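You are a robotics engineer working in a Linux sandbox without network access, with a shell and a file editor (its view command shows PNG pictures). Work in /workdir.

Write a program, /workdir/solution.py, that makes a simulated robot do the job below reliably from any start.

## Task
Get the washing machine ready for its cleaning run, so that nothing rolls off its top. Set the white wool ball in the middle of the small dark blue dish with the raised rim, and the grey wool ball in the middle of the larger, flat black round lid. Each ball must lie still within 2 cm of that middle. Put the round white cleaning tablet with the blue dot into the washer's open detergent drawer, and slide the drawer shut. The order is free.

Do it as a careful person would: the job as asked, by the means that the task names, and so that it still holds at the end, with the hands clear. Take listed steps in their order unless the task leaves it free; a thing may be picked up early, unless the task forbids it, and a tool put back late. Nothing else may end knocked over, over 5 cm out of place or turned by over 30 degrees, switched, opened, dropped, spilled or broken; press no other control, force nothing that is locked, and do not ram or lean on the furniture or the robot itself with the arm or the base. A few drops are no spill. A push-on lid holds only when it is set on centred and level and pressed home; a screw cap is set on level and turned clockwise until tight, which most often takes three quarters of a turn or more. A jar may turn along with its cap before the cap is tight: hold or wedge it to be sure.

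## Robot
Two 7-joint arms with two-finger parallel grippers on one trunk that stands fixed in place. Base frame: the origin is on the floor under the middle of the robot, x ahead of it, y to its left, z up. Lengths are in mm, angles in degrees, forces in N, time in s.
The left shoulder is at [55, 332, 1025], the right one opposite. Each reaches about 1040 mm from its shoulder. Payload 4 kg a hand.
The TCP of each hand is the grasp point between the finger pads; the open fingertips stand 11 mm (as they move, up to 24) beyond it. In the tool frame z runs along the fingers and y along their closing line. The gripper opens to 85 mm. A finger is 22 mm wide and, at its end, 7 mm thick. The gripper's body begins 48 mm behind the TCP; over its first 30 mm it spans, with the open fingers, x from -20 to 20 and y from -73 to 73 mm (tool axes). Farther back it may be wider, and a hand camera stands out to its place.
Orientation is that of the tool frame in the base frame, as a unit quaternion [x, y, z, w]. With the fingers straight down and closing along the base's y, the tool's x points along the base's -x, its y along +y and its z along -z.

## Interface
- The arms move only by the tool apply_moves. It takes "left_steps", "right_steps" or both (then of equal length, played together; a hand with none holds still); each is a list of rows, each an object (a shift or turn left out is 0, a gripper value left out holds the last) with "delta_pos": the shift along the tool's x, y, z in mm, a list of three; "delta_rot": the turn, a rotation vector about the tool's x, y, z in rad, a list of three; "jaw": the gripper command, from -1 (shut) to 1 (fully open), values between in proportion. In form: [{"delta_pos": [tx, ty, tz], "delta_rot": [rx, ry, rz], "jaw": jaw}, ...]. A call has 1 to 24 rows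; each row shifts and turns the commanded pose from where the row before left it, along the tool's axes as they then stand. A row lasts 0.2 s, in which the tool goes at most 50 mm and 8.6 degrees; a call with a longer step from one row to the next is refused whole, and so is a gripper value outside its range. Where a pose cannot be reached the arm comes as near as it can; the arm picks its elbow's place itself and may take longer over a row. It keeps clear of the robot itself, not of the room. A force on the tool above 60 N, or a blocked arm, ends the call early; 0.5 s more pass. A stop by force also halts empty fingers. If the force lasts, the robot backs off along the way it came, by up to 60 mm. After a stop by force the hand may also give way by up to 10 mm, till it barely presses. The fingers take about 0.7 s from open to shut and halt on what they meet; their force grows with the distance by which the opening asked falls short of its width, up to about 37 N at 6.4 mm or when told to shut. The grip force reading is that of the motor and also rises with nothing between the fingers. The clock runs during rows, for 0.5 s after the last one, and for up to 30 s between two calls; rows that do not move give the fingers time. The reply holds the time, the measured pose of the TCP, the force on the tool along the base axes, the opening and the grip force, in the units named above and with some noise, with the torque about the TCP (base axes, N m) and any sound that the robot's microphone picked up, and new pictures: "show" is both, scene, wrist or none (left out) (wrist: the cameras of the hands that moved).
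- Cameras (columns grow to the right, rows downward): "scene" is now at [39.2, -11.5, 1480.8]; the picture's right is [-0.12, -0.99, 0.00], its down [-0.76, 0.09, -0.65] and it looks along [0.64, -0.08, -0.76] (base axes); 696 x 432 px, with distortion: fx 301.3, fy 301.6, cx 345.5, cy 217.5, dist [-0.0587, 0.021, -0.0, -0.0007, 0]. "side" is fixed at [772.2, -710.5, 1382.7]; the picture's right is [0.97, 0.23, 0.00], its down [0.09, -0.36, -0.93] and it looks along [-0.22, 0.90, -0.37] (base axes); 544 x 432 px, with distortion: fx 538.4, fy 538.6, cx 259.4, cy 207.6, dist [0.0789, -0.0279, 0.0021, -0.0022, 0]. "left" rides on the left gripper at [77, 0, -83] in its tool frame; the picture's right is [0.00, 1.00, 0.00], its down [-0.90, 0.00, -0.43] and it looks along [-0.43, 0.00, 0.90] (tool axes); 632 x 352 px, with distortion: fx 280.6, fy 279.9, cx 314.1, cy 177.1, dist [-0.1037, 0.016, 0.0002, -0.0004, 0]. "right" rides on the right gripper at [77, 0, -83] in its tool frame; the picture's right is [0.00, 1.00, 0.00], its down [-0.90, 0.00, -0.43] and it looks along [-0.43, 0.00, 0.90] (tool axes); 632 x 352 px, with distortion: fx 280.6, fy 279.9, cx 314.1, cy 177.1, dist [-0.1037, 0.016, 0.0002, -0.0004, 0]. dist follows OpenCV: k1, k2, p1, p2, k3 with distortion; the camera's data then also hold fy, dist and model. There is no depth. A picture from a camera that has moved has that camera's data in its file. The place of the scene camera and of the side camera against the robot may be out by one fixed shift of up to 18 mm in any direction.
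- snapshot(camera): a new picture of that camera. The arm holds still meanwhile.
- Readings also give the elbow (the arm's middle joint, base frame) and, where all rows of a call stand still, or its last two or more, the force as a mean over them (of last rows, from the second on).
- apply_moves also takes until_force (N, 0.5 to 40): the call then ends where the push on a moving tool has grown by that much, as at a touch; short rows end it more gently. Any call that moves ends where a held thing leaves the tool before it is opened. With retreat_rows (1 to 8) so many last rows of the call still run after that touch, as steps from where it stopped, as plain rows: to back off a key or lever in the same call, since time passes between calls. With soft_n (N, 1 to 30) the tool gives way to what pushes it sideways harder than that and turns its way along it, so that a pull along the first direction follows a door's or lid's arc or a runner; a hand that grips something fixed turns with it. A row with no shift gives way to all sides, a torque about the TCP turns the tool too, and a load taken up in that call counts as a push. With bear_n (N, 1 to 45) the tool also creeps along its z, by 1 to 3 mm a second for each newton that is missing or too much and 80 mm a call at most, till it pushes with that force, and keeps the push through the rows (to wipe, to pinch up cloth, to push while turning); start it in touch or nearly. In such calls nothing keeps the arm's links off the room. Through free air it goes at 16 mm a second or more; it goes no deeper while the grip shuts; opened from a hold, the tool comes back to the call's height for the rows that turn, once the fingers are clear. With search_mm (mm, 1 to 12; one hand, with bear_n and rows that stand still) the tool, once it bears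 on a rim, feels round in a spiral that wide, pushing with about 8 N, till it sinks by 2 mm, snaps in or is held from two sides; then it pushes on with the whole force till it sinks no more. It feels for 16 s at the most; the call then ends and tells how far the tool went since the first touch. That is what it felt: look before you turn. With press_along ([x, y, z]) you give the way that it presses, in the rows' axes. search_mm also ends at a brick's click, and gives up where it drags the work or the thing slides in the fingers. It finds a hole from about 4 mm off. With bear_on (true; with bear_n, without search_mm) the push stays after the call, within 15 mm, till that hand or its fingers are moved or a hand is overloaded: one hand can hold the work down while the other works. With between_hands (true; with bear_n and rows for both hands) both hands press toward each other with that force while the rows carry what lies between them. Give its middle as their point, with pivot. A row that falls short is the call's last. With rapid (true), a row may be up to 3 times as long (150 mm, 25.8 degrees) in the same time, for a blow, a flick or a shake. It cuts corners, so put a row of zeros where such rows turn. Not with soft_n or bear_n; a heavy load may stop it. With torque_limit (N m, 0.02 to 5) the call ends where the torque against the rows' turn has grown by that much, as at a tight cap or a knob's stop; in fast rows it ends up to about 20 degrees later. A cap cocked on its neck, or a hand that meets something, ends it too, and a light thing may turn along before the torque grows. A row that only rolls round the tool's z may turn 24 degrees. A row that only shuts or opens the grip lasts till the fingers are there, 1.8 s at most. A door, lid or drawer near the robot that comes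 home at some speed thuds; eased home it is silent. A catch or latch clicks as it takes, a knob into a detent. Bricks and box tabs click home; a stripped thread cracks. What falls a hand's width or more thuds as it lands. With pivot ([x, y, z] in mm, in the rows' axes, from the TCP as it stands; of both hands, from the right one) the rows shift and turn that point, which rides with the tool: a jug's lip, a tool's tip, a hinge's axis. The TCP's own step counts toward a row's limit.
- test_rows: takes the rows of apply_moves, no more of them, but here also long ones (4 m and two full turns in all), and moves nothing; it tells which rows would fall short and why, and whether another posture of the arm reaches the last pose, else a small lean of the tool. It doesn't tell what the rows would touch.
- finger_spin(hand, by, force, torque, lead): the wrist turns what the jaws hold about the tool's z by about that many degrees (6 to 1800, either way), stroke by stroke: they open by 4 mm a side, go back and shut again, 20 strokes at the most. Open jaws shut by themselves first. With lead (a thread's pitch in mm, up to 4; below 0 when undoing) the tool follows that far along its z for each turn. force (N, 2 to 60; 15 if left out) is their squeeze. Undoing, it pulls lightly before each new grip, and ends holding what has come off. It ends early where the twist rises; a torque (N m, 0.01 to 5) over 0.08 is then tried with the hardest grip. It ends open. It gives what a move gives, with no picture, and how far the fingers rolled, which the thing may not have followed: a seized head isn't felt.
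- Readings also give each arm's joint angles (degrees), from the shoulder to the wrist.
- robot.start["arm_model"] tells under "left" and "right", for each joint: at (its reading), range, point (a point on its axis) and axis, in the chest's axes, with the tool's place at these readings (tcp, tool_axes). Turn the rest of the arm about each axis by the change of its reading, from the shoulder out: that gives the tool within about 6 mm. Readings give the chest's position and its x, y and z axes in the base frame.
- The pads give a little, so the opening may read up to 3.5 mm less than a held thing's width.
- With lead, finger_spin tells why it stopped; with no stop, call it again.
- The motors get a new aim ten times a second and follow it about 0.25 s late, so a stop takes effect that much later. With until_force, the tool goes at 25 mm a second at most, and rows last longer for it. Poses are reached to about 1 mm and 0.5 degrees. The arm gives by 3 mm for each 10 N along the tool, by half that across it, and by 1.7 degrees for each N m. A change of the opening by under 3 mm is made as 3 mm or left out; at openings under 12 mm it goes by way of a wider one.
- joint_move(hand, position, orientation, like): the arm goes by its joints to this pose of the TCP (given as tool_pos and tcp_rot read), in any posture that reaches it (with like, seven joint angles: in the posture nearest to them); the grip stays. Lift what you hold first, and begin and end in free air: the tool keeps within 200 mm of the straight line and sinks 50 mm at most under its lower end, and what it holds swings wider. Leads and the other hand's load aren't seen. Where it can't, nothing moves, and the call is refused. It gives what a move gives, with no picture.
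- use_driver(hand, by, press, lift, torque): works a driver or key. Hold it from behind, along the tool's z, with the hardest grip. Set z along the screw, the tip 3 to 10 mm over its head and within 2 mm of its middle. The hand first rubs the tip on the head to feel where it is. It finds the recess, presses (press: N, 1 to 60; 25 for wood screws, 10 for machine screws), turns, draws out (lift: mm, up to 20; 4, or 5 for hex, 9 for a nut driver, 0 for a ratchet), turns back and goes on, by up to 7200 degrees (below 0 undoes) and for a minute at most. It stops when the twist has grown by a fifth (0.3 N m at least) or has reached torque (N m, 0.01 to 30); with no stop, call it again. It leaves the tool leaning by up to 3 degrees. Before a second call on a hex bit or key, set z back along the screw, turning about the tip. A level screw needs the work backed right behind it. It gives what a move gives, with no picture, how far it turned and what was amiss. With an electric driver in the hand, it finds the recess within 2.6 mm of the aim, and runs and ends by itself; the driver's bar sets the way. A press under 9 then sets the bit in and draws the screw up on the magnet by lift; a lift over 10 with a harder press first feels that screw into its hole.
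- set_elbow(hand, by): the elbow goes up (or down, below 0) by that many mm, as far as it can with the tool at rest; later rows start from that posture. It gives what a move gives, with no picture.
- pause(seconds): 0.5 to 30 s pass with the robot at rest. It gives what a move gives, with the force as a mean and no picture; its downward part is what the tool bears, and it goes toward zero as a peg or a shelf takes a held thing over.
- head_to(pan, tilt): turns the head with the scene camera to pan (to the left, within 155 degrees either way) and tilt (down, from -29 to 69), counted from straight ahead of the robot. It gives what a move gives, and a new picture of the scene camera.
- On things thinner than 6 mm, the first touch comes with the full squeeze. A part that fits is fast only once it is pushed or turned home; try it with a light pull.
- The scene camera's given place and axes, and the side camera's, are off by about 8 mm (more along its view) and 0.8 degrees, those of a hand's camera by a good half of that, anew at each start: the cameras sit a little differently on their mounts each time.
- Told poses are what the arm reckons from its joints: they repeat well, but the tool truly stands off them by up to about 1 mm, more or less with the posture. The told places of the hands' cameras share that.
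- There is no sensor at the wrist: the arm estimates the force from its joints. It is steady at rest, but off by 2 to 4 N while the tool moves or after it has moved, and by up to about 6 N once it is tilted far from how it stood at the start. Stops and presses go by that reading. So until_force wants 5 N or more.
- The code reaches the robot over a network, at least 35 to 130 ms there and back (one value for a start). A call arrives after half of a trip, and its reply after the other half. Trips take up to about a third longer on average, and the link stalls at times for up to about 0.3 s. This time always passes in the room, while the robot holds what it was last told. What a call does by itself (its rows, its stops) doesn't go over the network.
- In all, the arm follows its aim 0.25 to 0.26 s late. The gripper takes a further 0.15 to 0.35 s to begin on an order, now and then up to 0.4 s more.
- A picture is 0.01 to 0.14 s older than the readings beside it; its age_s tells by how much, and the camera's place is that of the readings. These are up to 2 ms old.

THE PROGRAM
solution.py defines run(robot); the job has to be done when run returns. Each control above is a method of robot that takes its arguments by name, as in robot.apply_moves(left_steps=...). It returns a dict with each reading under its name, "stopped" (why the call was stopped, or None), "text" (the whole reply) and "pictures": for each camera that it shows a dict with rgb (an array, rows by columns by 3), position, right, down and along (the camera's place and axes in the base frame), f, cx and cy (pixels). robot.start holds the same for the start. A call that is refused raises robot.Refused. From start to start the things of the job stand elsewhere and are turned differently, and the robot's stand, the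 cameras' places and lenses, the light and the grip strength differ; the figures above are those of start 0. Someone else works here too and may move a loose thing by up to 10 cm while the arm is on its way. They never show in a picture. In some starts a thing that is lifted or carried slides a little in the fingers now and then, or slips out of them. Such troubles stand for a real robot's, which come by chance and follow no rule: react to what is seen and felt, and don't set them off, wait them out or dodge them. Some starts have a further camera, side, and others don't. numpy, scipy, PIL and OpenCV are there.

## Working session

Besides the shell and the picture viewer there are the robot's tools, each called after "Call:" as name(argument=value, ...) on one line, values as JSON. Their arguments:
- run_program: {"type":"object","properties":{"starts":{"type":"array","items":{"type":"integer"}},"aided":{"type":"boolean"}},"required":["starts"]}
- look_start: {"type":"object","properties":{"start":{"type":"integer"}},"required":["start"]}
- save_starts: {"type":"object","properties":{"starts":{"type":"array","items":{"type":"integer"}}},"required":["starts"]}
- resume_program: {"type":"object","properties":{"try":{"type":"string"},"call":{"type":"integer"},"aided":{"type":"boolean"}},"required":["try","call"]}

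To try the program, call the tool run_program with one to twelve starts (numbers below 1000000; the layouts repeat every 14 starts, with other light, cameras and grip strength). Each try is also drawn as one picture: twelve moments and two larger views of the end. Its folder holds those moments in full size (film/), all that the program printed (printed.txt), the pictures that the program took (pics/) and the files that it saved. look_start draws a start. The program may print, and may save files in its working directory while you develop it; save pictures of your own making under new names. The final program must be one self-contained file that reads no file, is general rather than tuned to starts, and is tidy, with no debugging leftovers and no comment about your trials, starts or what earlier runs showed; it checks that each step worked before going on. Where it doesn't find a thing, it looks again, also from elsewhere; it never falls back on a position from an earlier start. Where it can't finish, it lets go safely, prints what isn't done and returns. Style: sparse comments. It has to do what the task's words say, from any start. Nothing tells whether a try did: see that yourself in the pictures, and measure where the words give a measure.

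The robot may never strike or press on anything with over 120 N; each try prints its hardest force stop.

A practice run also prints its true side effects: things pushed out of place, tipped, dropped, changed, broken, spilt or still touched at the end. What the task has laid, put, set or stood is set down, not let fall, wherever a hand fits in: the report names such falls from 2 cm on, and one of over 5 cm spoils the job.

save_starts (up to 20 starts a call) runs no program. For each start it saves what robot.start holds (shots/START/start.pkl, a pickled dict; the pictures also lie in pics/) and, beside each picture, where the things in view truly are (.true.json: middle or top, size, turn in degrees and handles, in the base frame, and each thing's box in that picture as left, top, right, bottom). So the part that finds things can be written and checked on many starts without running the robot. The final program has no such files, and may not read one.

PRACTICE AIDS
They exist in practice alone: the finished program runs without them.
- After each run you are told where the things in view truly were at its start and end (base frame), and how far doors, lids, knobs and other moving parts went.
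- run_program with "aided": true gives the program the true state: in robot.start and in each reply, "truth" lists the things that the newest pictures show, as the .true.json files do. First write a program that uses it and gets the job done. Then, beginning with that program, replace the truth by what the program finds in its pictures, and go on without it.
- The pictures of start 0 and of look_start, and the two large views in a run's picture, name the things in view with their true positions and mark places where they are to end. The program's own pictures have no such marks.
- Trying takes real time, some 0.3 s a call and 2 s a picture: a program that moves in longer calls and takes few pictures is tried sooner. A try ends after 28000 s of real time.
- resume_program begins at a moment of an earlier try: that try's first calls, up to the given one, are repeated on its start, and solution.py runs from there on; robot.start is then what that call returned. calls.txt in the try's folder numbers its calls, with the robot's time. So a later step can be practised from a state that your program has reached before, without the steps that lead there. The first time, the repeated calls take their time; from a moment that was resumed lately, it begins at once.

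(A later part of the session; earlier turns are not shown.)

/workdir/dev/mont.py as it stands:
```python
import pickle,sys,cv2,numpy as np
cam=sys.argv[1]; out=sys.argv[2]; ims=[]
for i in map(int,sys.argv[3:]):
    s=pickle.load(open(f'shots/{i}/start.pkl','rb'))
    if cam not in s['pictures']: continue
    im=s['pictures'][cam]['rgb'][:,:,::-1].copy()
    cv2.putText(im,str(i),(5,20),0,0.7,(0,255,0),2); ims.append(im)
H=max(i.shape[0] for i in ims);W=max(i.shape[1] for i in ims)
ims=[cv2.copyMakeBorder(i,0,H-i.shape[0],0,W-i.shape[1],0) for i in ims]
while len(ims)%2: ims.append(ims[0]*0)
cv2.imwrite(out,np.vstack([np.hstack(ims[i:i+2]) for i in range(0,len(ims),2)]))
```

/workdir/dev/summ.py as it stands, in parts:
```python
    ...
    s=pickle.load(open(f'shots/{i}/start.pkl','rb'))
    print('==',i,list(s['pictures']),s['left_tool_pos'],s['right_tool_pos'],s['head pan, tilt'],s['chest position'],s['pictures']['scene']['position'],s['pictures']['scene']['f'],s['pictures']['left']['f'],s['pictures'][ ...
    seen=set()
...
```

View /workdir/dev/m2.png

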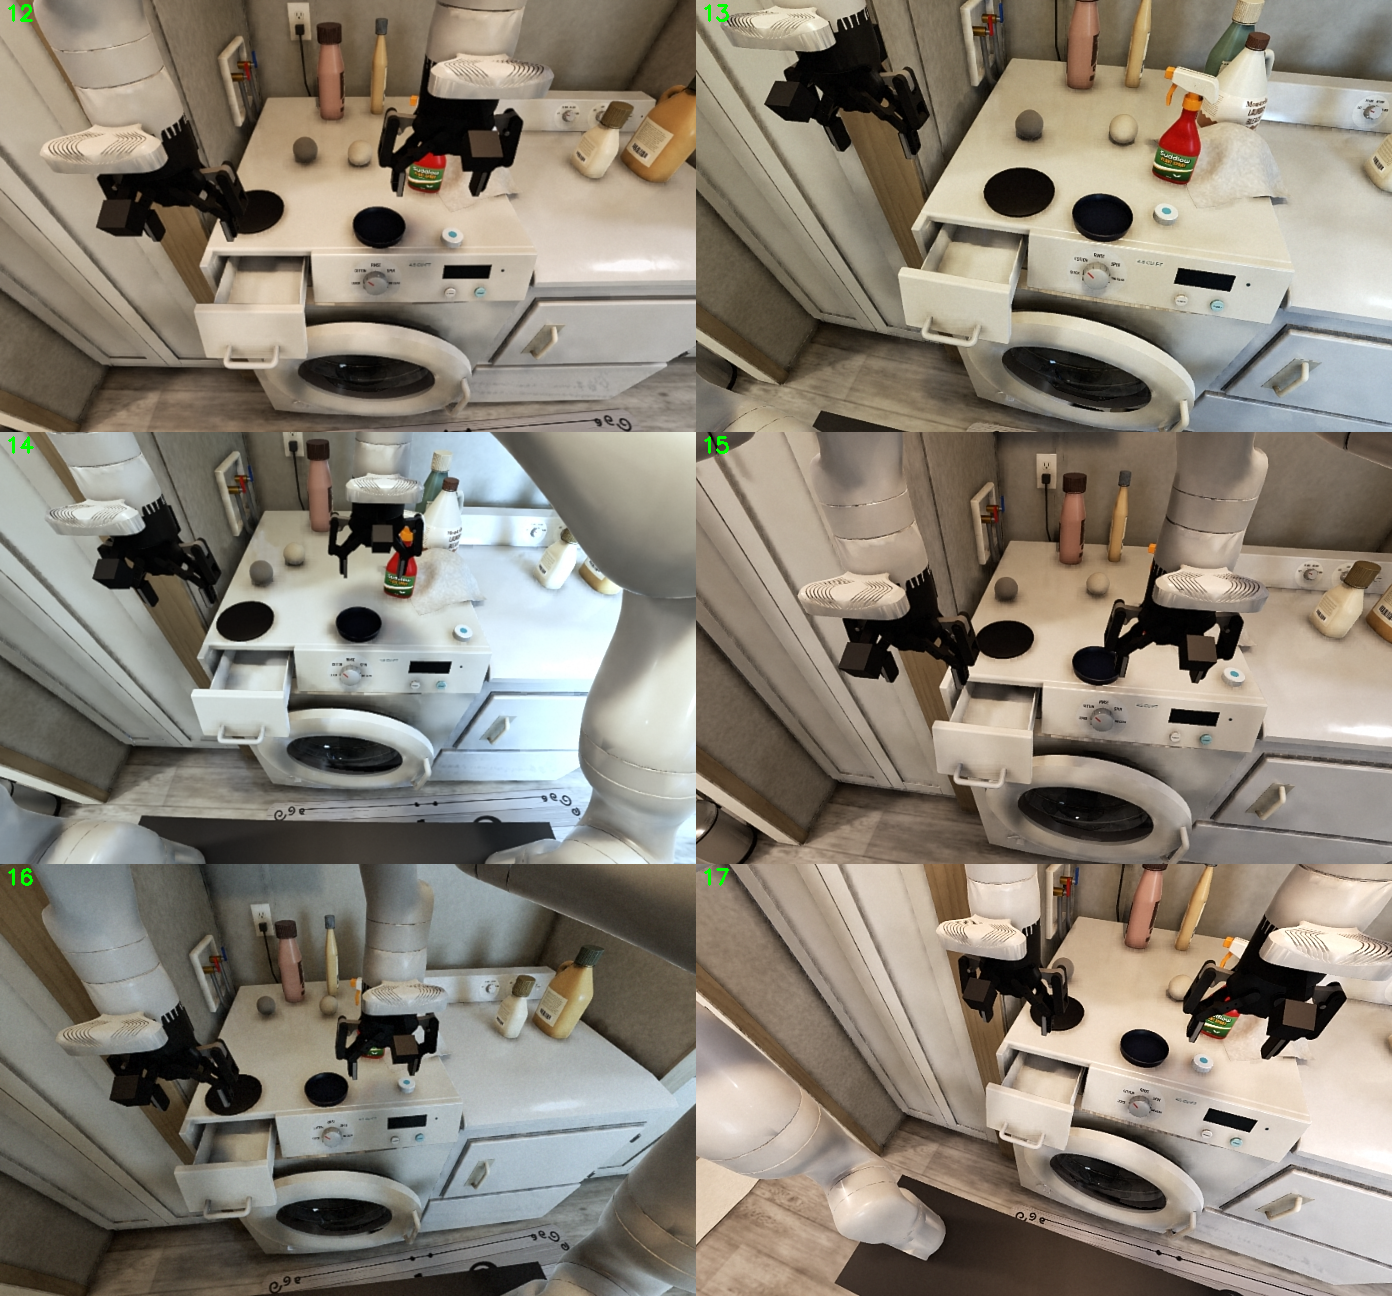

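```bash
cd /workdir; python3 dev/mont.py left dev/m0.png 0 1 2 4 7 13; python3 dev/mont.py side dev/m1.png 0 2 4 7 11 13; for i in $(seq 0 19); do python3 - <<E
import pickle
s=pickle.load(open('shots/$i/start.pkl','rb'))
print($i,s['left_joint angles'],s['right_joint angles'],s['left_elbow'],s['right_elbow'])
E
done
```

```text
0 [-70.7, 12.9, -97.3, 72.3, 13.7, 108.9, 157.6] [38.4, 12.0, -0.4, 66.0, 0.1, 101.9, 141.1] [77.0, 417.1, 1436.0] [131.9, -280.0, 1435.8]
1 [-0.6, 5.0, -17.0, 74.7, 1.5, 100.5, 163.9] [34.5, 11.9, -4.8, 62.1, 1.0, 106.0, 141.1] [95.1, 335.9, 1443.9] [133.9, -286.0, 1436.9]
2 [25.5, -1.5, -1.9, 81.2, 0.0, 100.3, 152.6] [37.6, 11.1, -0.6, 67.1, 0.1, 101.7, 141.8] [51.9, 339.8, 1444.8] [127.9, -285.1, 1438.0]
3 [-51.8, 15.8, -86.1, 75.9, 16.2, 102.5, 149.5] [34.6, 9.0, -1.5, 65.9, 0.2, 105.1, 144.1] [118.0, 421.9, 1431.1] [117.1, -296.8, 1440.1]
4 [32.2, 5.2, -0.3, 68.6, 0.0, 106.1, 147.5] [-18.0, 5.3, 25.0, 74.5, -2.2, 100.6, -137.5] [95.0, 314.1, 1444.0] [98.0, -348.9, 1444.2]
5 [29.8, -1.6, 2.3, 81.3, 0.1, 100.3, 152.5] [31.2, 8.4, -4.2, 63.1, 0.6, 108.6, 144.8] [52.0, 340.9, 1445.0] [114.9, -302.9, 1441.1]
6 [99.3, -12.0, 74.1, 81.6, 11.8, 101.5, 156.8] [40.7, 14.9, -0.5, 62.3, 0.1, 102.9, 138.9] [83.3, 409.0, 1438.1] [145.0, -263.9, 1432.1]
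7 [30.9, 2.7, -0.2, 76.9, 0.0, 100.4, 148.8] [-14.0, 5.3, 25.7, 74.6, -2.3, 100.6, -140.7] [80.0, 324.0, 1445.0] [99.0, -346.1, 1444.0]
8 [65.8, -3.8, 36.2, 76.5, 2.3, 106.6, 151.1] [32.9, 5.0, -0.2, 74.4, 0.0, 100.6, 146.9] [56.1, 355.0, 1444.9] [93.9, -315.0, 1443.8]
9 [27.8, -1.7, 0.5, 81.4, 0.0, 100.3, 152.7] [35.5, 11.2, -2.3, 61.2, 0.5, 107.6, 142.5] [51.0, 340.9, 1445.2] [129.1, -287.0, 1438.0]
10 [23.2, 4.0, -9.5, 75.7, 0.7, 100.5, 147.3] [30.7, 4.0, -1.7, 75.5, 0.1, 100.4, 147.6] [88.0, 324.0, 1445.2] [88.1, -320.2, 1445.1]
11 [26.0, -1.9, -1.1, 81.6, 0.0, 100.3, 152.9] [34.2, 6.1, 0.2, 73.2, 0.0, 100.7, 146.0] [49.9, 340.9, 1445.1] [100.1, -309.0, 1442.8]
12 [22.6, -1.1, -5.0, 80.9, -0.1, 100.3, 152.4] [35.1, 10.5, -1.8, 60.3, 0.4, 109.1, 143.2] [53.8, 338.1, 1445.0] [126.1, -290.2, 1439.0]
13 [10.0, 0.6, 1.1, 74.0, 0.0, 105.4, 171.0] [-24.1, 24.6, 15.9, 48.3, -6.9, 107.7, -143.5] [66.0, 334.0, 1446.1] [218.9, -407.1, 1406.9]
14 [2.1, 2.7, -10.7, 77.0, 0.5, 100.3, 167.3] [34.8, 27.8, -2.5, 42.8, 1.2, 109.4, 143.3] [79.0, 335.0, 1445.0] [224.1, -222.0, 1397.2]
15 [26.5, -2.4, -0.1, 82.1, -0.1, 100.3, 153.3] [36.7, 10.5, -1.0, 68.0, 0.1, 101.6, 142.4] [46.1, 342.8, 1444.9] [125.0, -289.0, 1438.9]
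16 [25.0, -0.8, -3.0, 80.5, 0.0, 100.3, 152.0] [36.6, 10.3, -0.9, 68.3, 0.2, 101.5, 142.5] [57.1, 337.8, 1446.0] [124.1, -289.0, 1439.0]
17 [33.1, 0.1, 4.1, 79.6, 0.0, 100.2, 151.0] [34.4, 9.4, -2.0, 65.0, 0.4, 105.5, 143.7] [64.1, 333.8, 1445.9] [120.1, -295.9, 1440.0]
18 [31.2, 4.0, -1.1, 75.6, 0.0, 100.4, 147.7] [35.1, 8.7, -1.3, 70.2, 0.2, 101.2, 143.7] [87.9, 319.0, 1445.0] [114.9, -298.0, 1441.0]
19 [23.0, 2.8, -7.3, 68.9, 0.4, 108.3, 149.9] [33.5, 6.2, -0.6, 73.1, 0.1, 100.7, 146.0] [80.1, 327.0, 1445.0] [100.9, -309.0, 1443.0]
```

View /workdir/dev/m0.png

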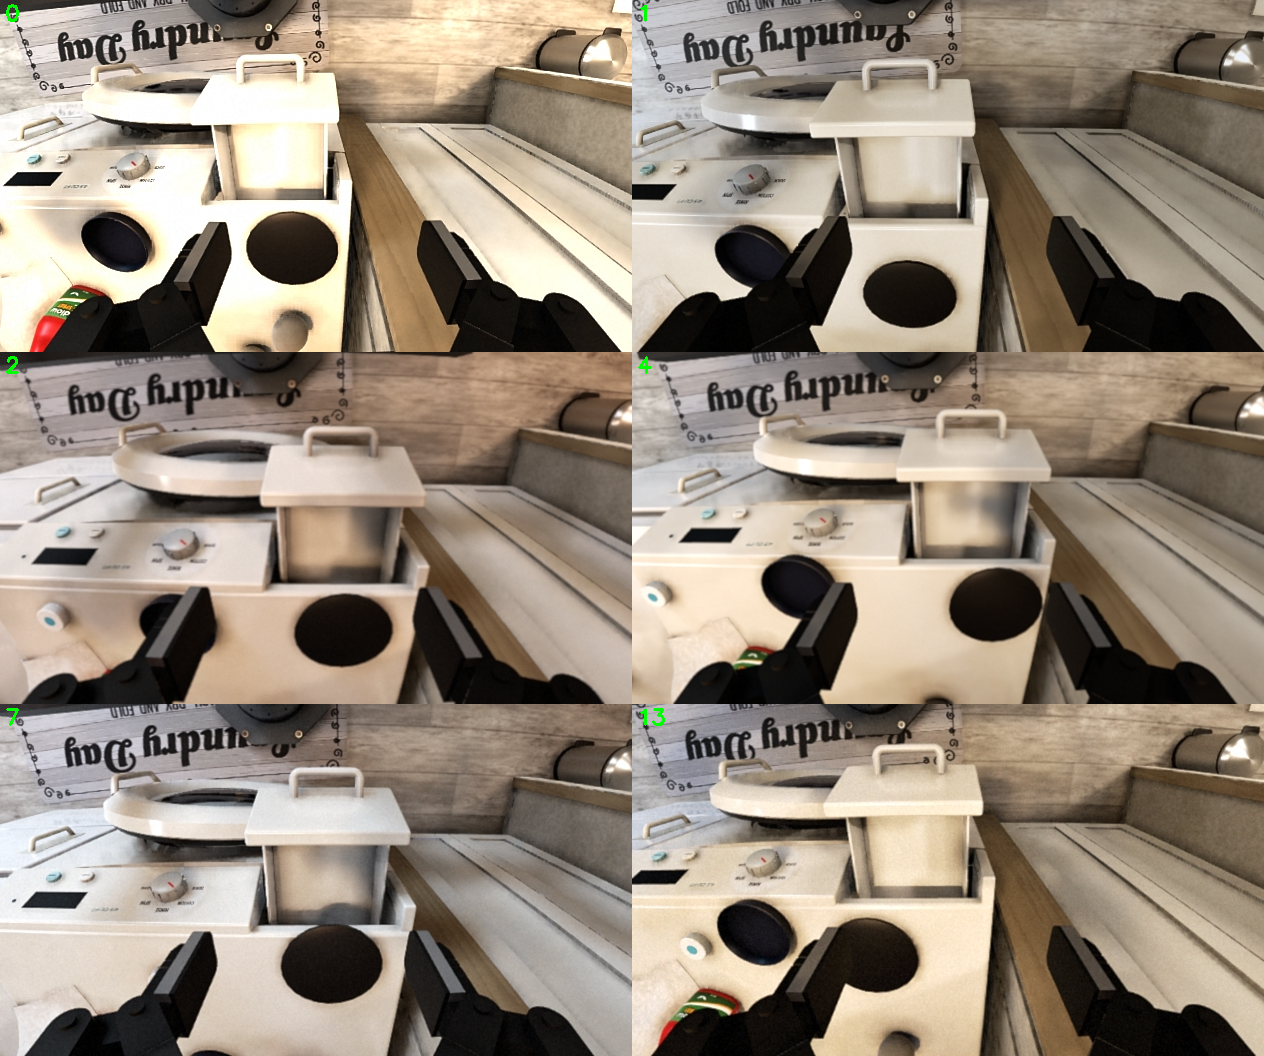

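View /workdir/dev/m1.png

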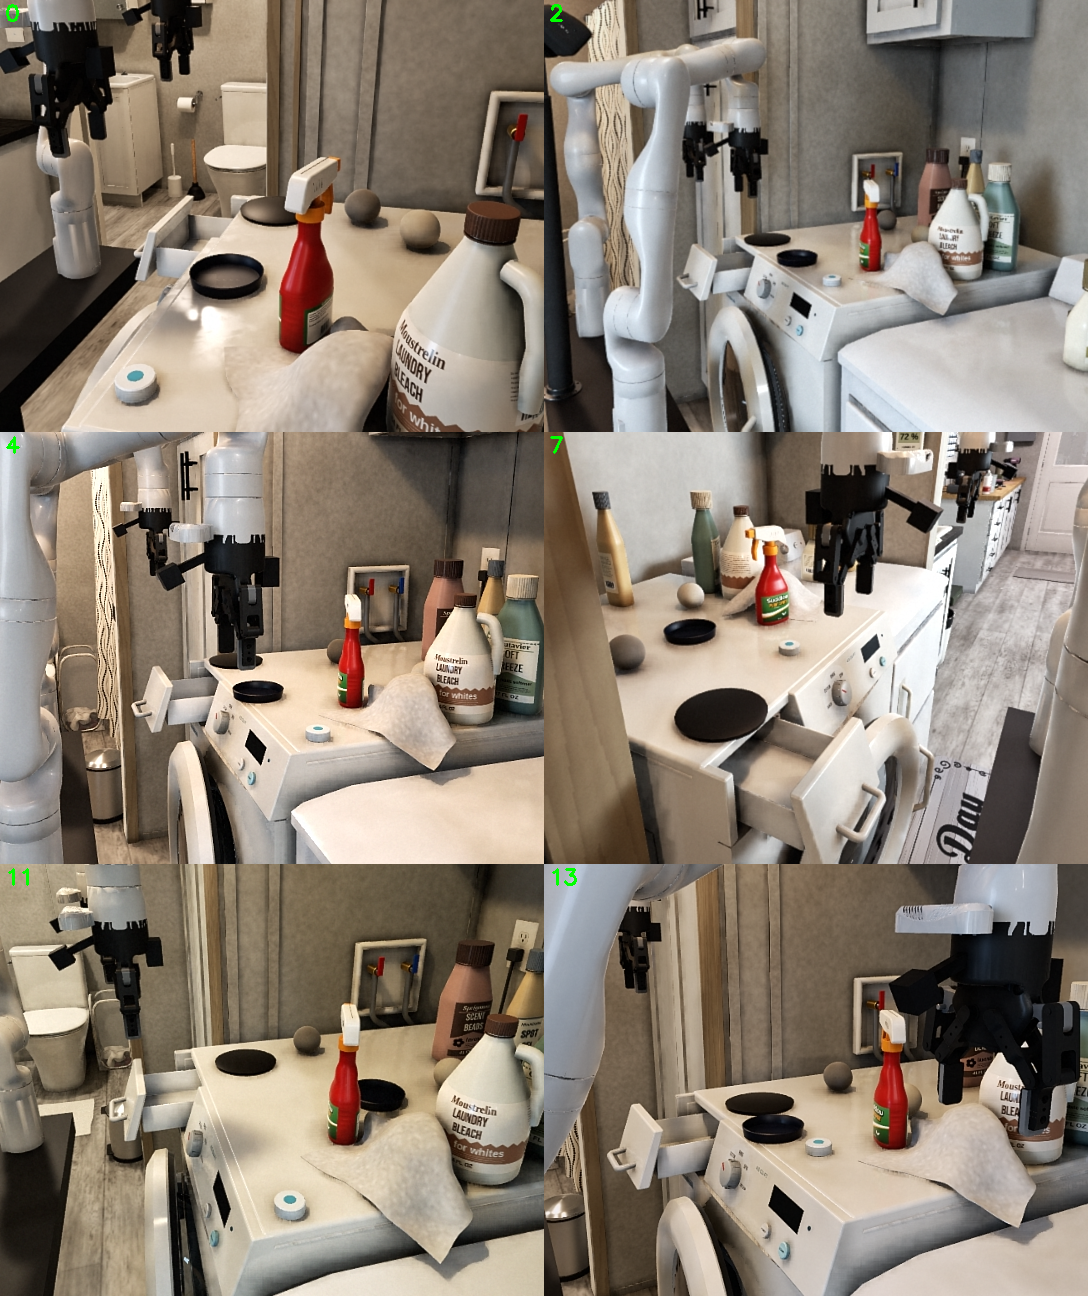

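```bash
cd /workdir; cat > dev/lib.py <<'E'
import pickle,json,glob,numpy as np,cv2
from scipy.spatial.transform import Rotation as Rot
def load(i): return pickle.load(open(f'/workdir/shots/{i}/start.pkl','rb'))
def truth(i):
    out={}
    for f in glob.glob(f'/workdir/shots/{i}/pics/*.true.json'):
        for t in json.load(open(f))['things']:
            t.pop('box',None); out[json.dumps(t)]=t
    return list(out.values())
def woff(i):
    t=[t for t in truth(i) if t['name']=='wash program dial'][0]
    return np.array(t['centre'])-[441,-7,911]
def KD(p): return np.array([[p['f'],0,p['cx']],[0,p.get('fy',p['f']),p['cy']],[0,0,1.]]),np.array(p.get('dist',np.zeros(5)),float)
def RC(p): return np.array([p['right'],p['down'],p['along']],float)
def proj(p,X):
    X=np.asarray(X,float).reshape(-1,3); K,D=KD(p)
    Y=(X-p['position'])@RC(p).T
    return cv2.projectPoints(Y,np.zeros(3),np.zeros(3),K,D)[0].reshape(-1,2)
def ray(p,uv):
    K,D=KD(p); uv=np.asarray(uv,float).reshape(-1,1,2)
    n=cv2.undistortPointsIter(uv,K,D,None,None,(3,50,1e-9)).reshape(-1,2)
    d=np.c_[n,np.ones(len(n))]@RC(p)
    return d/np.linalg.norm(d,axis=1)[:,None]
def onz(p,uv,z):
    d=ray(p,uv); return p['position']+d*((z-p['position'][2])/d[:,2])[:,None]
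def tri(obs):
    A=np.zeros((3,3));b=np.zeros(3);L=[]
    for p,uv,off in obs:
        d=ray(p,uv)[0];o=np.array(p['position'])-off;M=np.eye(3)-np.outer(d,d);A+=M;b+=M@o;L.append((M,o))
    X=np.linalg.solve(A,b)
    return X.round(1),[round(float(np.linalg.norm(M@(X-o))),1) for M,o in L]
def crop(im,x0,y0,x1,y1,s,grid=20):
    c=cv2.resize(im[y0:y1,x0:x1],None,fx=s,fy=s,interpolation=cv2.INTER_CUBIC)
    for x in range((x0//grid+1)*grid,x1,grid):
        X=int((x-x0+.5)*s);cv2.line(c,(X,0),(X,8),(0,255,0),1);cv2.putText(c,str(x),(X-12,20),0,.38,(0,255,0),1)
    for y in range((y0//grid+1)*grid,y1,grid):
        Y=int((y-y0+.5)*s);cv2.line(c,(0,Y),(8,Y),(0,255,0),1);cv2.putText(c,str(y),(10,Y+4),0,.38,(0,255,0),1)
    return c
def tile(ims,n):
    H=max(i.shape[0] for i in ims);W=max(i.shape[1] for i in ims)
    ims=[cv2.copyMakeBorder(i,0,H-i.shape[0],0,W-i.shape[1],0) for i in ims]
    while len(ims)%n: ims.append(ims[0]*0)
    return np.vstack([np.hstack(ims[i:i+n]) for i in range(0,len(ims),n)])
def bgr(p): return p['rgb'][:,:,::-1].copy()
E
cat > dev/t1.py <<'E'
from lib import *
s=load(0);p=s['pictures']['scene']
print('floor pts wall',onz(p,[(92,345),(205,333),(68,412),(0,395)],0).round())
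s=load(10);p=s['pictures']['scene'];print(woff(10))
print(onz(p,[(135,1188-864),(265,1200-864),(88,1250-864)],0).round()-woff(10))
s=load(13);p=s['pictures']['scene']
print('top corners',onz(p,[(1010-696,59),(917-696,216),(1293-696,267)],970).round())
print('bottles',onz(p,[(1080-696,82),(1137-696,83),(1238-696,125),(1173-696,177)],970).round())
for i in range(20):
    p=load(i)['pictures'].get('side')
    if p: print(i,p['position']-woff(i),p['along'],p['f'])
E
cd dev; python3 t1.py; python3 - <<'E'
from lib import *
a=bgr(load(4)['pictures']['side']); b=bgr(load(7)['pictures']['side'])
g=lambda im:(255*(im/255.)**0.6).astype(np.uint8)
cv2.imwrite('m0.png',tile([crop(g(a),110,20,310,320,3),crop(g(b),220,0,420,300,3)],2))
E
```

```text
floor pts wall [[ 629. 1161.    0.]
 [ 631.  615.    0.]
 [ 349. 1145.    0.]
 [ 454. 1470.    0.]]
[  50. -100.    0.]
[[ 626. 1141.    0.]
 [ 625.  521.    0.]
 [ 344. 1205.    0.]]
top corners [[1219.  353.  970.]
 [ 480.  352.  970.]
 [ 489. -346.  970.]]
bottles [[1098.  104.  970.]
 [1127.  -66.  970.]
 [ 947. -330.  970.]
 [ 697. -148.  970.]]
0 [ 772.2 -710.5 1382.7] [-0.2181  0.9025 -0.3714] 538.4
1 [ 703.2 -777.8 1396.6] [-0.1344  0.9163 -0.3772] 581.6
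2 [ -125.8 -1405.8  1443.9] [ 0.4322  0.8787 -0.2028] 599.1
3 [ 602.3 -663.5 1416.6] [-0.0611  0.9152 -0.3983] 550.0
4 [  113.6 -1221.4  1388.3] [ 0.3118  0.9258 -0.2136] 599.1
5 [ 478.7 -813.  1370.4] [ 0.0878  0.935  -0.3437] 552.1
6 [ 258.9 -763.6 1324.8] [ 0.2189  0.9319 -0.2893] 578.0
7 [ 138.4  677.2 1370. ] [ 0.448  -0.7973 -0.4044] 443.2
8 [ 507.2 -765.6 1370.9] [ 0.024   0.9339 -0.3568] 554.5
9 [ 725.6 -751.4 1286.2] [-0.1954  0.9557 -0.2204] 595.0
10 [ 729.5 -634.  1420.3] [-0.1926  0.8978 -0.3961] 521.6
11 [ 350.5 -810.6 1444.8] [ 0.2347  0.879  -0.4151] 491.1
12 [ 635.3 -655.4 1370.8] [-0.1252  0.925  -0.3588] 575.6
13 [ 103.5 -934.3 1351.6] [ 0.4433  0.8659 -0.2317] 599.1
14 [ 661.7 -734.3 1395.7] [-0.135   0.9109 -0.3898] 526.7
15 [  359.8 -1102.4  1546. ] [ 0.1313  0.9149 -0.3817] 599.1
16 [   69.3 -1055.   1401.5] [ 0.4179  0.8777 -0.2344] 599.1
17 [ 377.7 -673.8 1378. ] [ 0.1807  0.9246 -0.3354] 504.0
18 [ 359.9 -784.8 1335.6] [ 0.2316  0.9232 -0.3067] 481.9
19 [ 345.5 -789.  1373. ] [ 0.204   0.9163 -0.3447] 539.6
```

View /workdir/dev/m0.png

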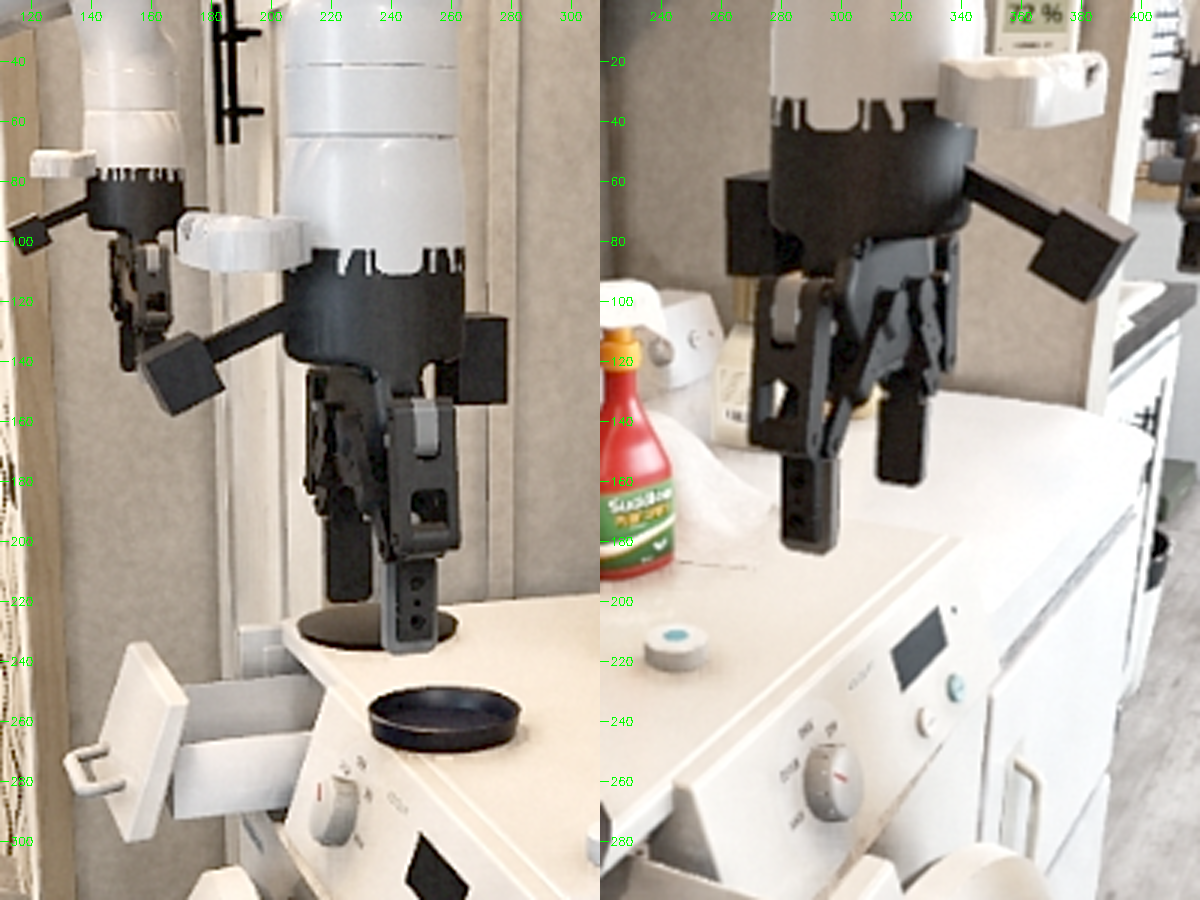

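```bash
cd /workdir; cat > dev/base.py <<'E'
import pickle
import numpy as np
import cv2
from scipy.spatial.transform import Rotation as Rot

def tool_axes(tilt=0., heading=0., roll=0.):
    """tilt forward from straight down, heading about z, roll 0: camera on the far side."""
    return (Rot.from_euler('z', heading, degrees=True) * Rot.from_euler('y', -tilt, degrees=True)).as_matrix() @ np.diag([1., -1, -1]) @ Rot.from_euler('z', roll, degrees=True).as_matrix()

class Bot:
    def __init__(s, robot):
        s.r = robot; s.last = robot.start; s.log = []
    def pose(s, h):
        return np.array(s.last[h + '_tool_pos'], float), Rot.from_quat(s.last[h + '_tcp_rot']).as_matrix()
    def take(s, rep):
        s.last = rep
        if rep.get('stopped'): print('STOPPED', rep['stopped'])
        return rep
    def rows(s, h, goals, step=45., turn=8.):
        p, R = s.pose(h); rows = []
        for gp, gR in goals:
            gp = p if gp is None else np.array(gp, float); gR = R if gR is None else gR
            rv = Rot.from_matrix(R.T @ gR).as_rotvec()
            n = max(1, int(np.ceil(max(np.linalg.norm(gp - p) / step, np.degrees(np.linalg.norm(rv)) / turn))))
            d = (gp - p) / n
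            for i in range(n):
                rows.append({'delta_pos': (R.T @ d).tolist(), 'delta_rot': (rv / n).tolist()})
                R = R @ Rot.from_rotvec(rv / n).as_matrix()
            p = gp
        return rows
    def go(s, h, p=None, R=None, jaw=None, step=45., via=(), **kw):
        rows = s.rows(h, list(via) + [(p, R)], step)
        if jaw is not None: rows[0]['jaw'] = jaw
        for i in range(0, len(rows), 24):
            rep = s.take(s.r.apply_moves(**{h + '_steps': rows[i:i + 24]}, **kw))
            if rep['stopped']: break
        s.say(h)
        return rep
    def say(s, h):
        l = s.last
        print(h, l['t'], l[h + '_tool_pos'], l[h + '_tcp_rot'], 'q', l[h + '_joint angles'], 'el', l[h + '_elbow'], 'F', l[h + '_force'], 'w', l[h + '_width'], l[h + '_gripper_force'])
    def jaw(s, h, j):
        s.take(s.r.apply_moves(**{h + '_steps': [{'jaw': j}]})); s.say(h)
    def snap(s, cam, tag=''):
        rep = s.r.snapshot(camera=cam)
        s.log.append((tag, cam, rep, s.last))
        return rep
    def dump(s):
        pickle.dump(s.log, open('log.pkl', 'wb'))
E
cat dev/base.py > solution.py; cat >> solution.py <<'E'

def run(robot):
    b = Bot(robot)
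    D = tool_axes(0, 0, 180)
    print(D)
    try:
        b.go('right', [330, -480, 1250], D)
        print(b.last['text'])
        for k, p in enumerate([[400, 227, 1080], [400, 150, 1080], [400, 300, 1080], [330, 227, 1020], [470, 227, 1100]]):
            b.go('left', p, D); r = b.snap('left', 'dr%d' % k)
        print({k: v for k, v in r.items() if k not in ('pictures', 'truth')})
        b.snap('side', 'side')
        b.go('left', [400, 250, 1200], D)
        b.go('left', [400, 250, 1200], tool_axes(0, 0, 90))
        b.go('left', [400, 250, 1200], tool_axes(0, 0, 0))
        for k, p in enumerate([[620, 150, 1220], [620, 90, 1220], [620, 30, 1220], [620, 90, 1280]]):
            b.go('left', p, tool_axes(55, -15, 0)); b.snap('left', 'top%d' % k)
        b.snap('side', 'side')
        b.go('left', [450, 250, 1250], tool_axes(100, 10, 0)); b.snap('left', 'wall0')
        b.go('left', [450, 150, 1250], tool_axes(100, 10, 0)); b.snap('left', 'wall1')
        b.go('left', [450, 150, 1350], tool_axes(100, 10, 0)); b.snap('left', 'wall2')
        b.go('left', [300, 450, 1250], tool_axes(20, 0, 0))
        for pan, tilt in [(0, 45), (30, 20), (-30, 20), (0, 5)]:
            r = robot.head_to(pan=pan, tilt=tilt); b.log.append(('head', 'scene', r, r))
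    finally:
        b.dump()
E
python3 -c "import solution"
```

```text
(no output)
```

Call:
run_program(starts=[0], aided=true)

```text
start 0: the program ran to its end; ended at 42 s after 35 calls; force stops 0; side effects: none; picture: runs/002_start0/film.png
truly, at the start (base frame, mm): dryer ball middle [829.0, 166.0, 1003.0], turned 116.0 degrees; soap coaster middle [548.0, -26.0, 979.0], turned 173.0 degrees; dryer ball middle [729.0, 246.0, 1003.0], turned -171.0 degrees; black lid middle [562.0, 257.0, 976.0], turned 132.0 degrees; washer cleaning tablet middle [523.0, -276.0, 979.0], turned -6.0 degrees; detergent drawer top [470.0, 227.0, 868.0], turned 0.0 degrees; detergent drawer middle [395.0, 227.0, 894.0], slid to 125.0 (shut 0.0, open 170.0); wash program dial middle [441.0, -7.0, 911.0], turned to 50.0 degrees (shut 0.0, open 200.0); washer power button middle [439.0, -167.0, 881.0], slid to -0.0 (shut 0.0, open 4.0); stain spray trigger middle [701.0, -100.0, 1150.0], turned to -0.0 degrees (shut 0.0, open 20.0); stain spray middle [690.0, -130.0, 1083.0], turned -110.0 degrees; washer start button middle [439.0, -232.0, 881.0], slid to -0.0 (shut 0.0, open 4.0)
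truly, at the end (base frame, mm): dryer ball middle [829.0, 166.0, 1003.0], turned 116.0 degrees; soap coaster middle [548.0, -26.0, 979.0], turned 173.0 degrees; dryer ball middle [729.0, 246.0, 1003.0], turned -171.0 degrees; black lid middle [562.0, 257.0, 976.0], turned 132.0 degrees; washer cleaning tablet middle [523.0, -276.0, 979.0], turned -6.0 degrees; detergent drawer middle [395.0, 227.0, 894.0], slid to 125.0 (shut 0.0, open 170.0)
truly, parts that move: detergent drawer slides from 0 (shut) to 170 (open) mm: 125 at the start, 125 to 125 on the way, 125 at the end; wash program dial turns from 0 (shut) to 200 (open) degrees: 50 at the start, 50 to 50 on the way, 50 at the end; washer power button slides from 0 (shut) to 4 (open) mm: -0 at the start, -0 to -0 on the way, -0 at the end; stain spray trigger turns from 0 (shut) to 20 (open) degrees: -0 at the start, -0 to -0 on the way, -0 at the end; washer start button slides from 0 (shut) to 4 (open) mm: -0 at the start, -0 to -0 on the way, -0 at the end; washer hot valve turns from 0 (shut) to 90 (open) degrees: 90 at the start, 90 to 90 on the way, 90 at the end
.6, 1080.0] [-0.001, 1.0, -0.003, 0.0] q [-21.4, 23.5, -71.9, 87.4, 22.2, 85.1, 129.0] el [207.0, 398.1, 1413.2] F [0.1, 1.9, 0.6] w 85.3 0.1
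left 8.8 [400.5, 301.1, 1081.0] [0.001, 1.0, -0.002, 0.004] q [-57.7, 19.4, -82.7, 94.3, 19.4, 83.1, 153.3] el [122.0, 448.9, 1424.0] F [0.4, 0.8, -0.6] w 85.3 0.0
left 10.4 [329.3, 227.2, 1019.3] [0.001, 1.0, 0.002, -0.003] q [-56.2, 12.3, -87.9, 110.5, 13.1, 69.9, 143.8] el [96.9, 406.0, 1437.1] F [0.5, 0.1, 0.0] w 85.3 0.0
left 12.2 [470.3, 226.3, 1100.0] [0.001, 1.0, 0.0, -0.002] q [-27.0, 28.4, -68.8, 77.2, 26.2, 91.7, 141.6] el [229.1, 427.1, 1398.1] F [-0.3, 0.6, -0.4] w 85.3 0.1
{'stopped': None, 'text': 'taken', 'taken': ''}
left 13.8 [399.4, 249.9, 1200.9] [0.001, 1.0, -0.002, 0.004] q [-40.9, 16.4, -76.4, 71.0, 16.5, 103.9, 149.4] el [139.0, 412.1, 1430.1] F [1.4, 0.5, 0.3] w 85.3 0.0
left 16.8 [399.8, 250.2, 1199.2] [0.709, -0.705, -0.006, 0.001] q [-27.7, 10.8, -52.6, 70.6, 9.0, 103.2, 67.3] el [121.9, 371.1, 1439.1] F [0.8, 0.3, -0.2] w 85.3 0.0
left 19.9 [399.7, 249.3, 1200.2] [1.0, -0.003, 0.002, 0.002] q [-18.0, 7.9, -37.5, 71.4, 4.8, 102.1, -18.0] el [109.1, 352.8, 1442.1] F [0.9, 0.9, 0.7] w 85.3 0.2
left 22.1 [620.5, 151.6, 1219.4] [0.881, -0.114, 0.456, 0.058] q [-13.4, 5.4, -36.4, 94.1, 18.3, 28.0, -18.3] el [93.2, 345.0, 1444.1] F [0.0, 0.9, 1.5] w 85.3 0.0
left 23.3 [620.1, 90.3, 1220.7] [0.878, -0.115, 0.46, 0.059] q [0.5, 8.8, -33.4, 90.9, 36.3, 32.0, -38.6] el [121.0, 336.0, 1441.0] F [1.1, 0.9, 1.6] w 85.3 0.1
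left 24.5 [619.6, 30.5, 1219.8] [0.879, -0.119, 0.458, 0.061] q [11.7, 13.4, -31.7, 85.5, 45.9, 38.3, -49.4] el [154.0, 317.1, 1435.0] F [1.7, 0.4, 1.1] w 85.3 0.1
left 25.7 [619.7, 88.5, 1280.6] [0.879, -0.116, 0.458, 0.061] q [-0.4, 8.6, -35.3, 79.9, 28.8, 42.1, -29.5] el [120.0, 337.0, 1440.9] F [0.2, 0.6, 0.5] w 85.3 0.1
left 29.4 [449.2, 249.7, 1249.8] [0.641, 0.058, 0.763, -0.066] q [-11.5, -7.4, -58.9, 145.1, 118.9, 74.2, -150.3] el [0.1, 326.1, 1440.9] F [-0.4, -0.2, 3.5] w 85.3 0.1
left 31.0 [450.6, 150.0, 1249.2] [0.641, 0.057, 0.762, -0.068] q [16.8, 16.6, -61.6, 132.5, 108.0, 107.1, -137.7] el [173.1, 304.9, 1430.0] F [-0.1, 0.3, 3.2] w 85.3 0.0
left 32.4 [450.3, 150.2, 1350.5] [0.639, 0.057, 0.764, -0.069] q [2.7, -4.9, -60.1, 120.3, 103.4, 78.1, -121.3] el [19.0, 341.2, 1444.2] F [0.4, 0.2, 1.9] w 85.3 0.1
left 35.9 [300.6, 450.3, 1250.0] [0.985, -0.006, 0.174, 0.006] q [54.0, -33.0, 35.4, 85.6, 24.8, 100.7, -10.1] el [-67.8, 517.3, 1380.0] F [2.0, 0.2, 0.2] w 85.3 0.1
```

```bash
cd /workdir; ls runs/002_start0 runs/002_start0/pics; head -40 runs/002_start0/printed.txt | cut -c1-220; cd dev; python3 - <<'E'
from lib import *
import os
f=glob.glob('/workdir/runs/002_start0/**/log.pkl',recursive=True)[0]
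L=pickle.load(open(f,'rb'))
ims={}
for i,(tag,cam,rep,last) in enumerate(L):
    im=bgr(rep['pictures'][cam]); cv2.putText(im,f'{i} {tag}',(5,20),0,.7,(0,255,0),2); ims[i]=im
cv2.imwrite('m0.png',tile([ims[i] for i in (0,1,3,4,6,7,8,11)],2))
cv2.imwrite('m1.png',tile([ims[i] for i in (5,10,14,15,16,17)],2))
E
```

```text
runs/002_start0:
calls.txt
film
film.png
log.pkl
pics
printed.txt
solution.py

runs/002_start0/pics:
000_left.json
000_left.png
000_right.json
000_right.png
000_scene.json
000_scene.png
000_side.json
000_side.png
004_left.json
004_left.png
006_left.json
006_left.png
008_left.json
008_left.png
010_left.json
010_left.png
013_left.json
013_left.png
014_side.json
014_side.png
020_left.json
020_left.png
022_left.json
022_left.png
024_left.json
024_left.png
027_left.json
027_left.png
028_side.json
028_side.png
030_left.json
030_left.png
033_left.json
033_left.png
035_left.json
035_left.png
037_scene.json
037_scene.png
038_scene.json
038_scene.png
039_scene.json
039_scene.png
040_scene.json
040_scene.png
[[-1.0000000e+00 -1.2246468e-16  0.0000000e+00]
 [-1.2246468e-16  1.0000000e+00  0.0000000e+00]
 [ 0.0000000e+00  0.0000000e+00 -1.0000000e+00]]
right 4.3 [330.9, -473.2, 1247.5] [0.0, 1.0, 0.0, 0.0] q [85.1, -24.9, 69.5, 69.0, 26.4, 117.5, 175.4] el [55.1, -502.0, 1409.1] F [0.8, -0.7, -0.7] w 85.3 0.1
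t: 4.3
left_tool_pos: [349.2, 299.2, 1229.9]
left_tcp_rot: [-0.001, 1.0, 0.002, 0.0]
left_force: [0.7, 0.9, 0.6]
left_moment: [-0.13, 0.07, 0.02]
left_width: 85.3
left_gripper_force: 0.0
left_joint angles: [-70.7, 12.9, -97.3, 72.3, 13.7, 108.9, 157.6]
left_elbow: [77.0, 417.1, 1436.0]
right_tool_pos: [330.9, -473.2, 1247.5]
right_tcp_rot: [0.0, 1.0, 0.0, 0.0]
right_force: [0.8, -0.7, -0.7]
right_moment: [0.14, 0.06, -0.08]
right_width: 85.3
right_gripper_force: 0.1
right_joint angles: [85.1, -24.9, 69.5, 69.0, 26.4, 117.5, 175.4]
right_elbow: [55.1, -502.0, 1409.1]
right hand out of reach, approached as far as the arm can: row 9 (row 9: joint 6, 7 at its end (1 is at the shoulder); short by 6.0 mm and 0.0 degrees)
right joints allow a turn about the tool's z of: [360.0, 0.0]
chest position: [-0.0, 0.0, 1024.8]
chest axes: [[1.0, 0.0, 0.0], [0.0, 1.0, 0.0], [0.0, 0.0, 1.0]]
head pan, tilt: [-6.9, 49.6]
left 5.9 [399.7, 226.7, 1080.0] [-0.001, 1.0, 0.002, -0.001] q [-39.8, 20.4, -77.5, 92.0, 20.2, 84.0, 140.7] el [162.0, 427.8, 1421.1] F [0.8, -0.4, 0.7] w 85.3 0.1
left 7.2 [400.4, 149.6, 1080.0] [-0.001, 1.0, -0.003, 0.0] q [-21.4, 23.5, -71.9, 87.4, 22.2, 85.1, 129.0] el [207.0, 398.1, 1413.2] F [0.1, 1.9, 0.6] w 85.3 0.1
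left 8.8 [400.5, 301.1, 1081.0] [0.001, 1.0, -0.002, 0.004] q [-57.7, 19.4, -82.7, 94.3, 19.4, 83.1, 153.3] el [122.0, 448.9, 1424.0] F [0.4, 0.8, -0.6] w 85.3 0.0
left 10.4 [329.3, 227.2, 1019.3] [0.001, 1.0, 0.002, -0.003] q [-56.2, 12.3, -87.9, 110.5, 13.1, 69.9, 143.8] el [96.9, 406.0, 1437.1] F [0.5, 0.1, 0.0] w 85.3 0.0
left 12.2 [470.3, 226.3, 1100.0] [0.001, 1.0, 0.0, -0.002] q [-27.0, 28.4, -68.8, 77.2, 26.2, 91.7, 141.6] el [229.1, 427.1, 1398.1] F [-0.3, 0.6, -0.4] w 85.3 0.1
{'stopped': None, 'text': 'taken', 'taken': ''}
left 13.8 [399.4, 249.9, 1200.9] [0.001, 1.0, -0.002, 0.004] q [-40.9, 16.4, -76.4, 71.0, 16.5, 103.9, 149.4] el [139.0, 412.1, 1430.1] F [1.4, 0.5, 0.3] w 85.3 0.0
left 16.8 [399.8, 250.2, 1199.2] [0.709, -0.705, -0.006, 0.001] q [-27.7, 10.8, -52.6, 70.6, 9.0, 103.2, 67.3] el [121.9, 371.1, 1439.1] F [0.8, 0.3, -0.2] w 85.3 0.0
left 19.9 [399.7, 249.3, 1200.2] [1.0, -0.003, 0.002, 0.002] q [-18.0, 7.9, -37.5, 71.4, 4.8, 102.1, -18.0] el [109.1, 352.8, 1442.1] F [0.9, 0.9, 0.7] w 85.3 0.2
left 22.1 [620.5, 151.6, 1219.4] [0.881, -0.114, 0.456, 0.058] q [-13.4, 5.4, -36.4, 94.1, 18.3, 28.0, -18.3] el [93.2, 345.0, 1444.1] F [0.0, 0.9, 1.5] w 85.3 0.0
left 23.3 [620.1, 90.3, 1220.7] [0.878, -0.115, 0.46, 0.059] q [0.5, 8.8, -33.4, 90.9, 36.3, 32.0, -38.6] el [121.0, 336.0, 1441.0] F [1.1, 0.9, 1.6] w 85.3 0.1
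left 24.5 [619.6, 30.5, 1219.8] [0.879, -0.119, 0.458, 0.061] q [11.7, 13.4, -31.7, 85.5, 45.9, 38.3, -49.4] el [154.0, 317.1, 1435.0] F [1.7, 0.4, 1.1] w 85.3 0.1
left 25.7 [619.7, 88.5, 1280.6] [0.879, -0.116, 0.458, 0.061] q [-0.4, 8.6, -35.3, 79.9, 28.8, 42.1, -29.5] el [120.0, 337.0, 1440.9] F [0.2, 0.6, 0.5] w 85.3 0.1
left 29.4 [449.2, 249.7, 1249.8] [0.641, 0.058, 0.763, -0.066] q [-11.5, -7.4, -58.9, 145.1, 118.9, 74.2, -150.3] el [0.1, 326.1, 1440.9] F [-0.4, -0.2, 3.5] w 85.3 0.1
```

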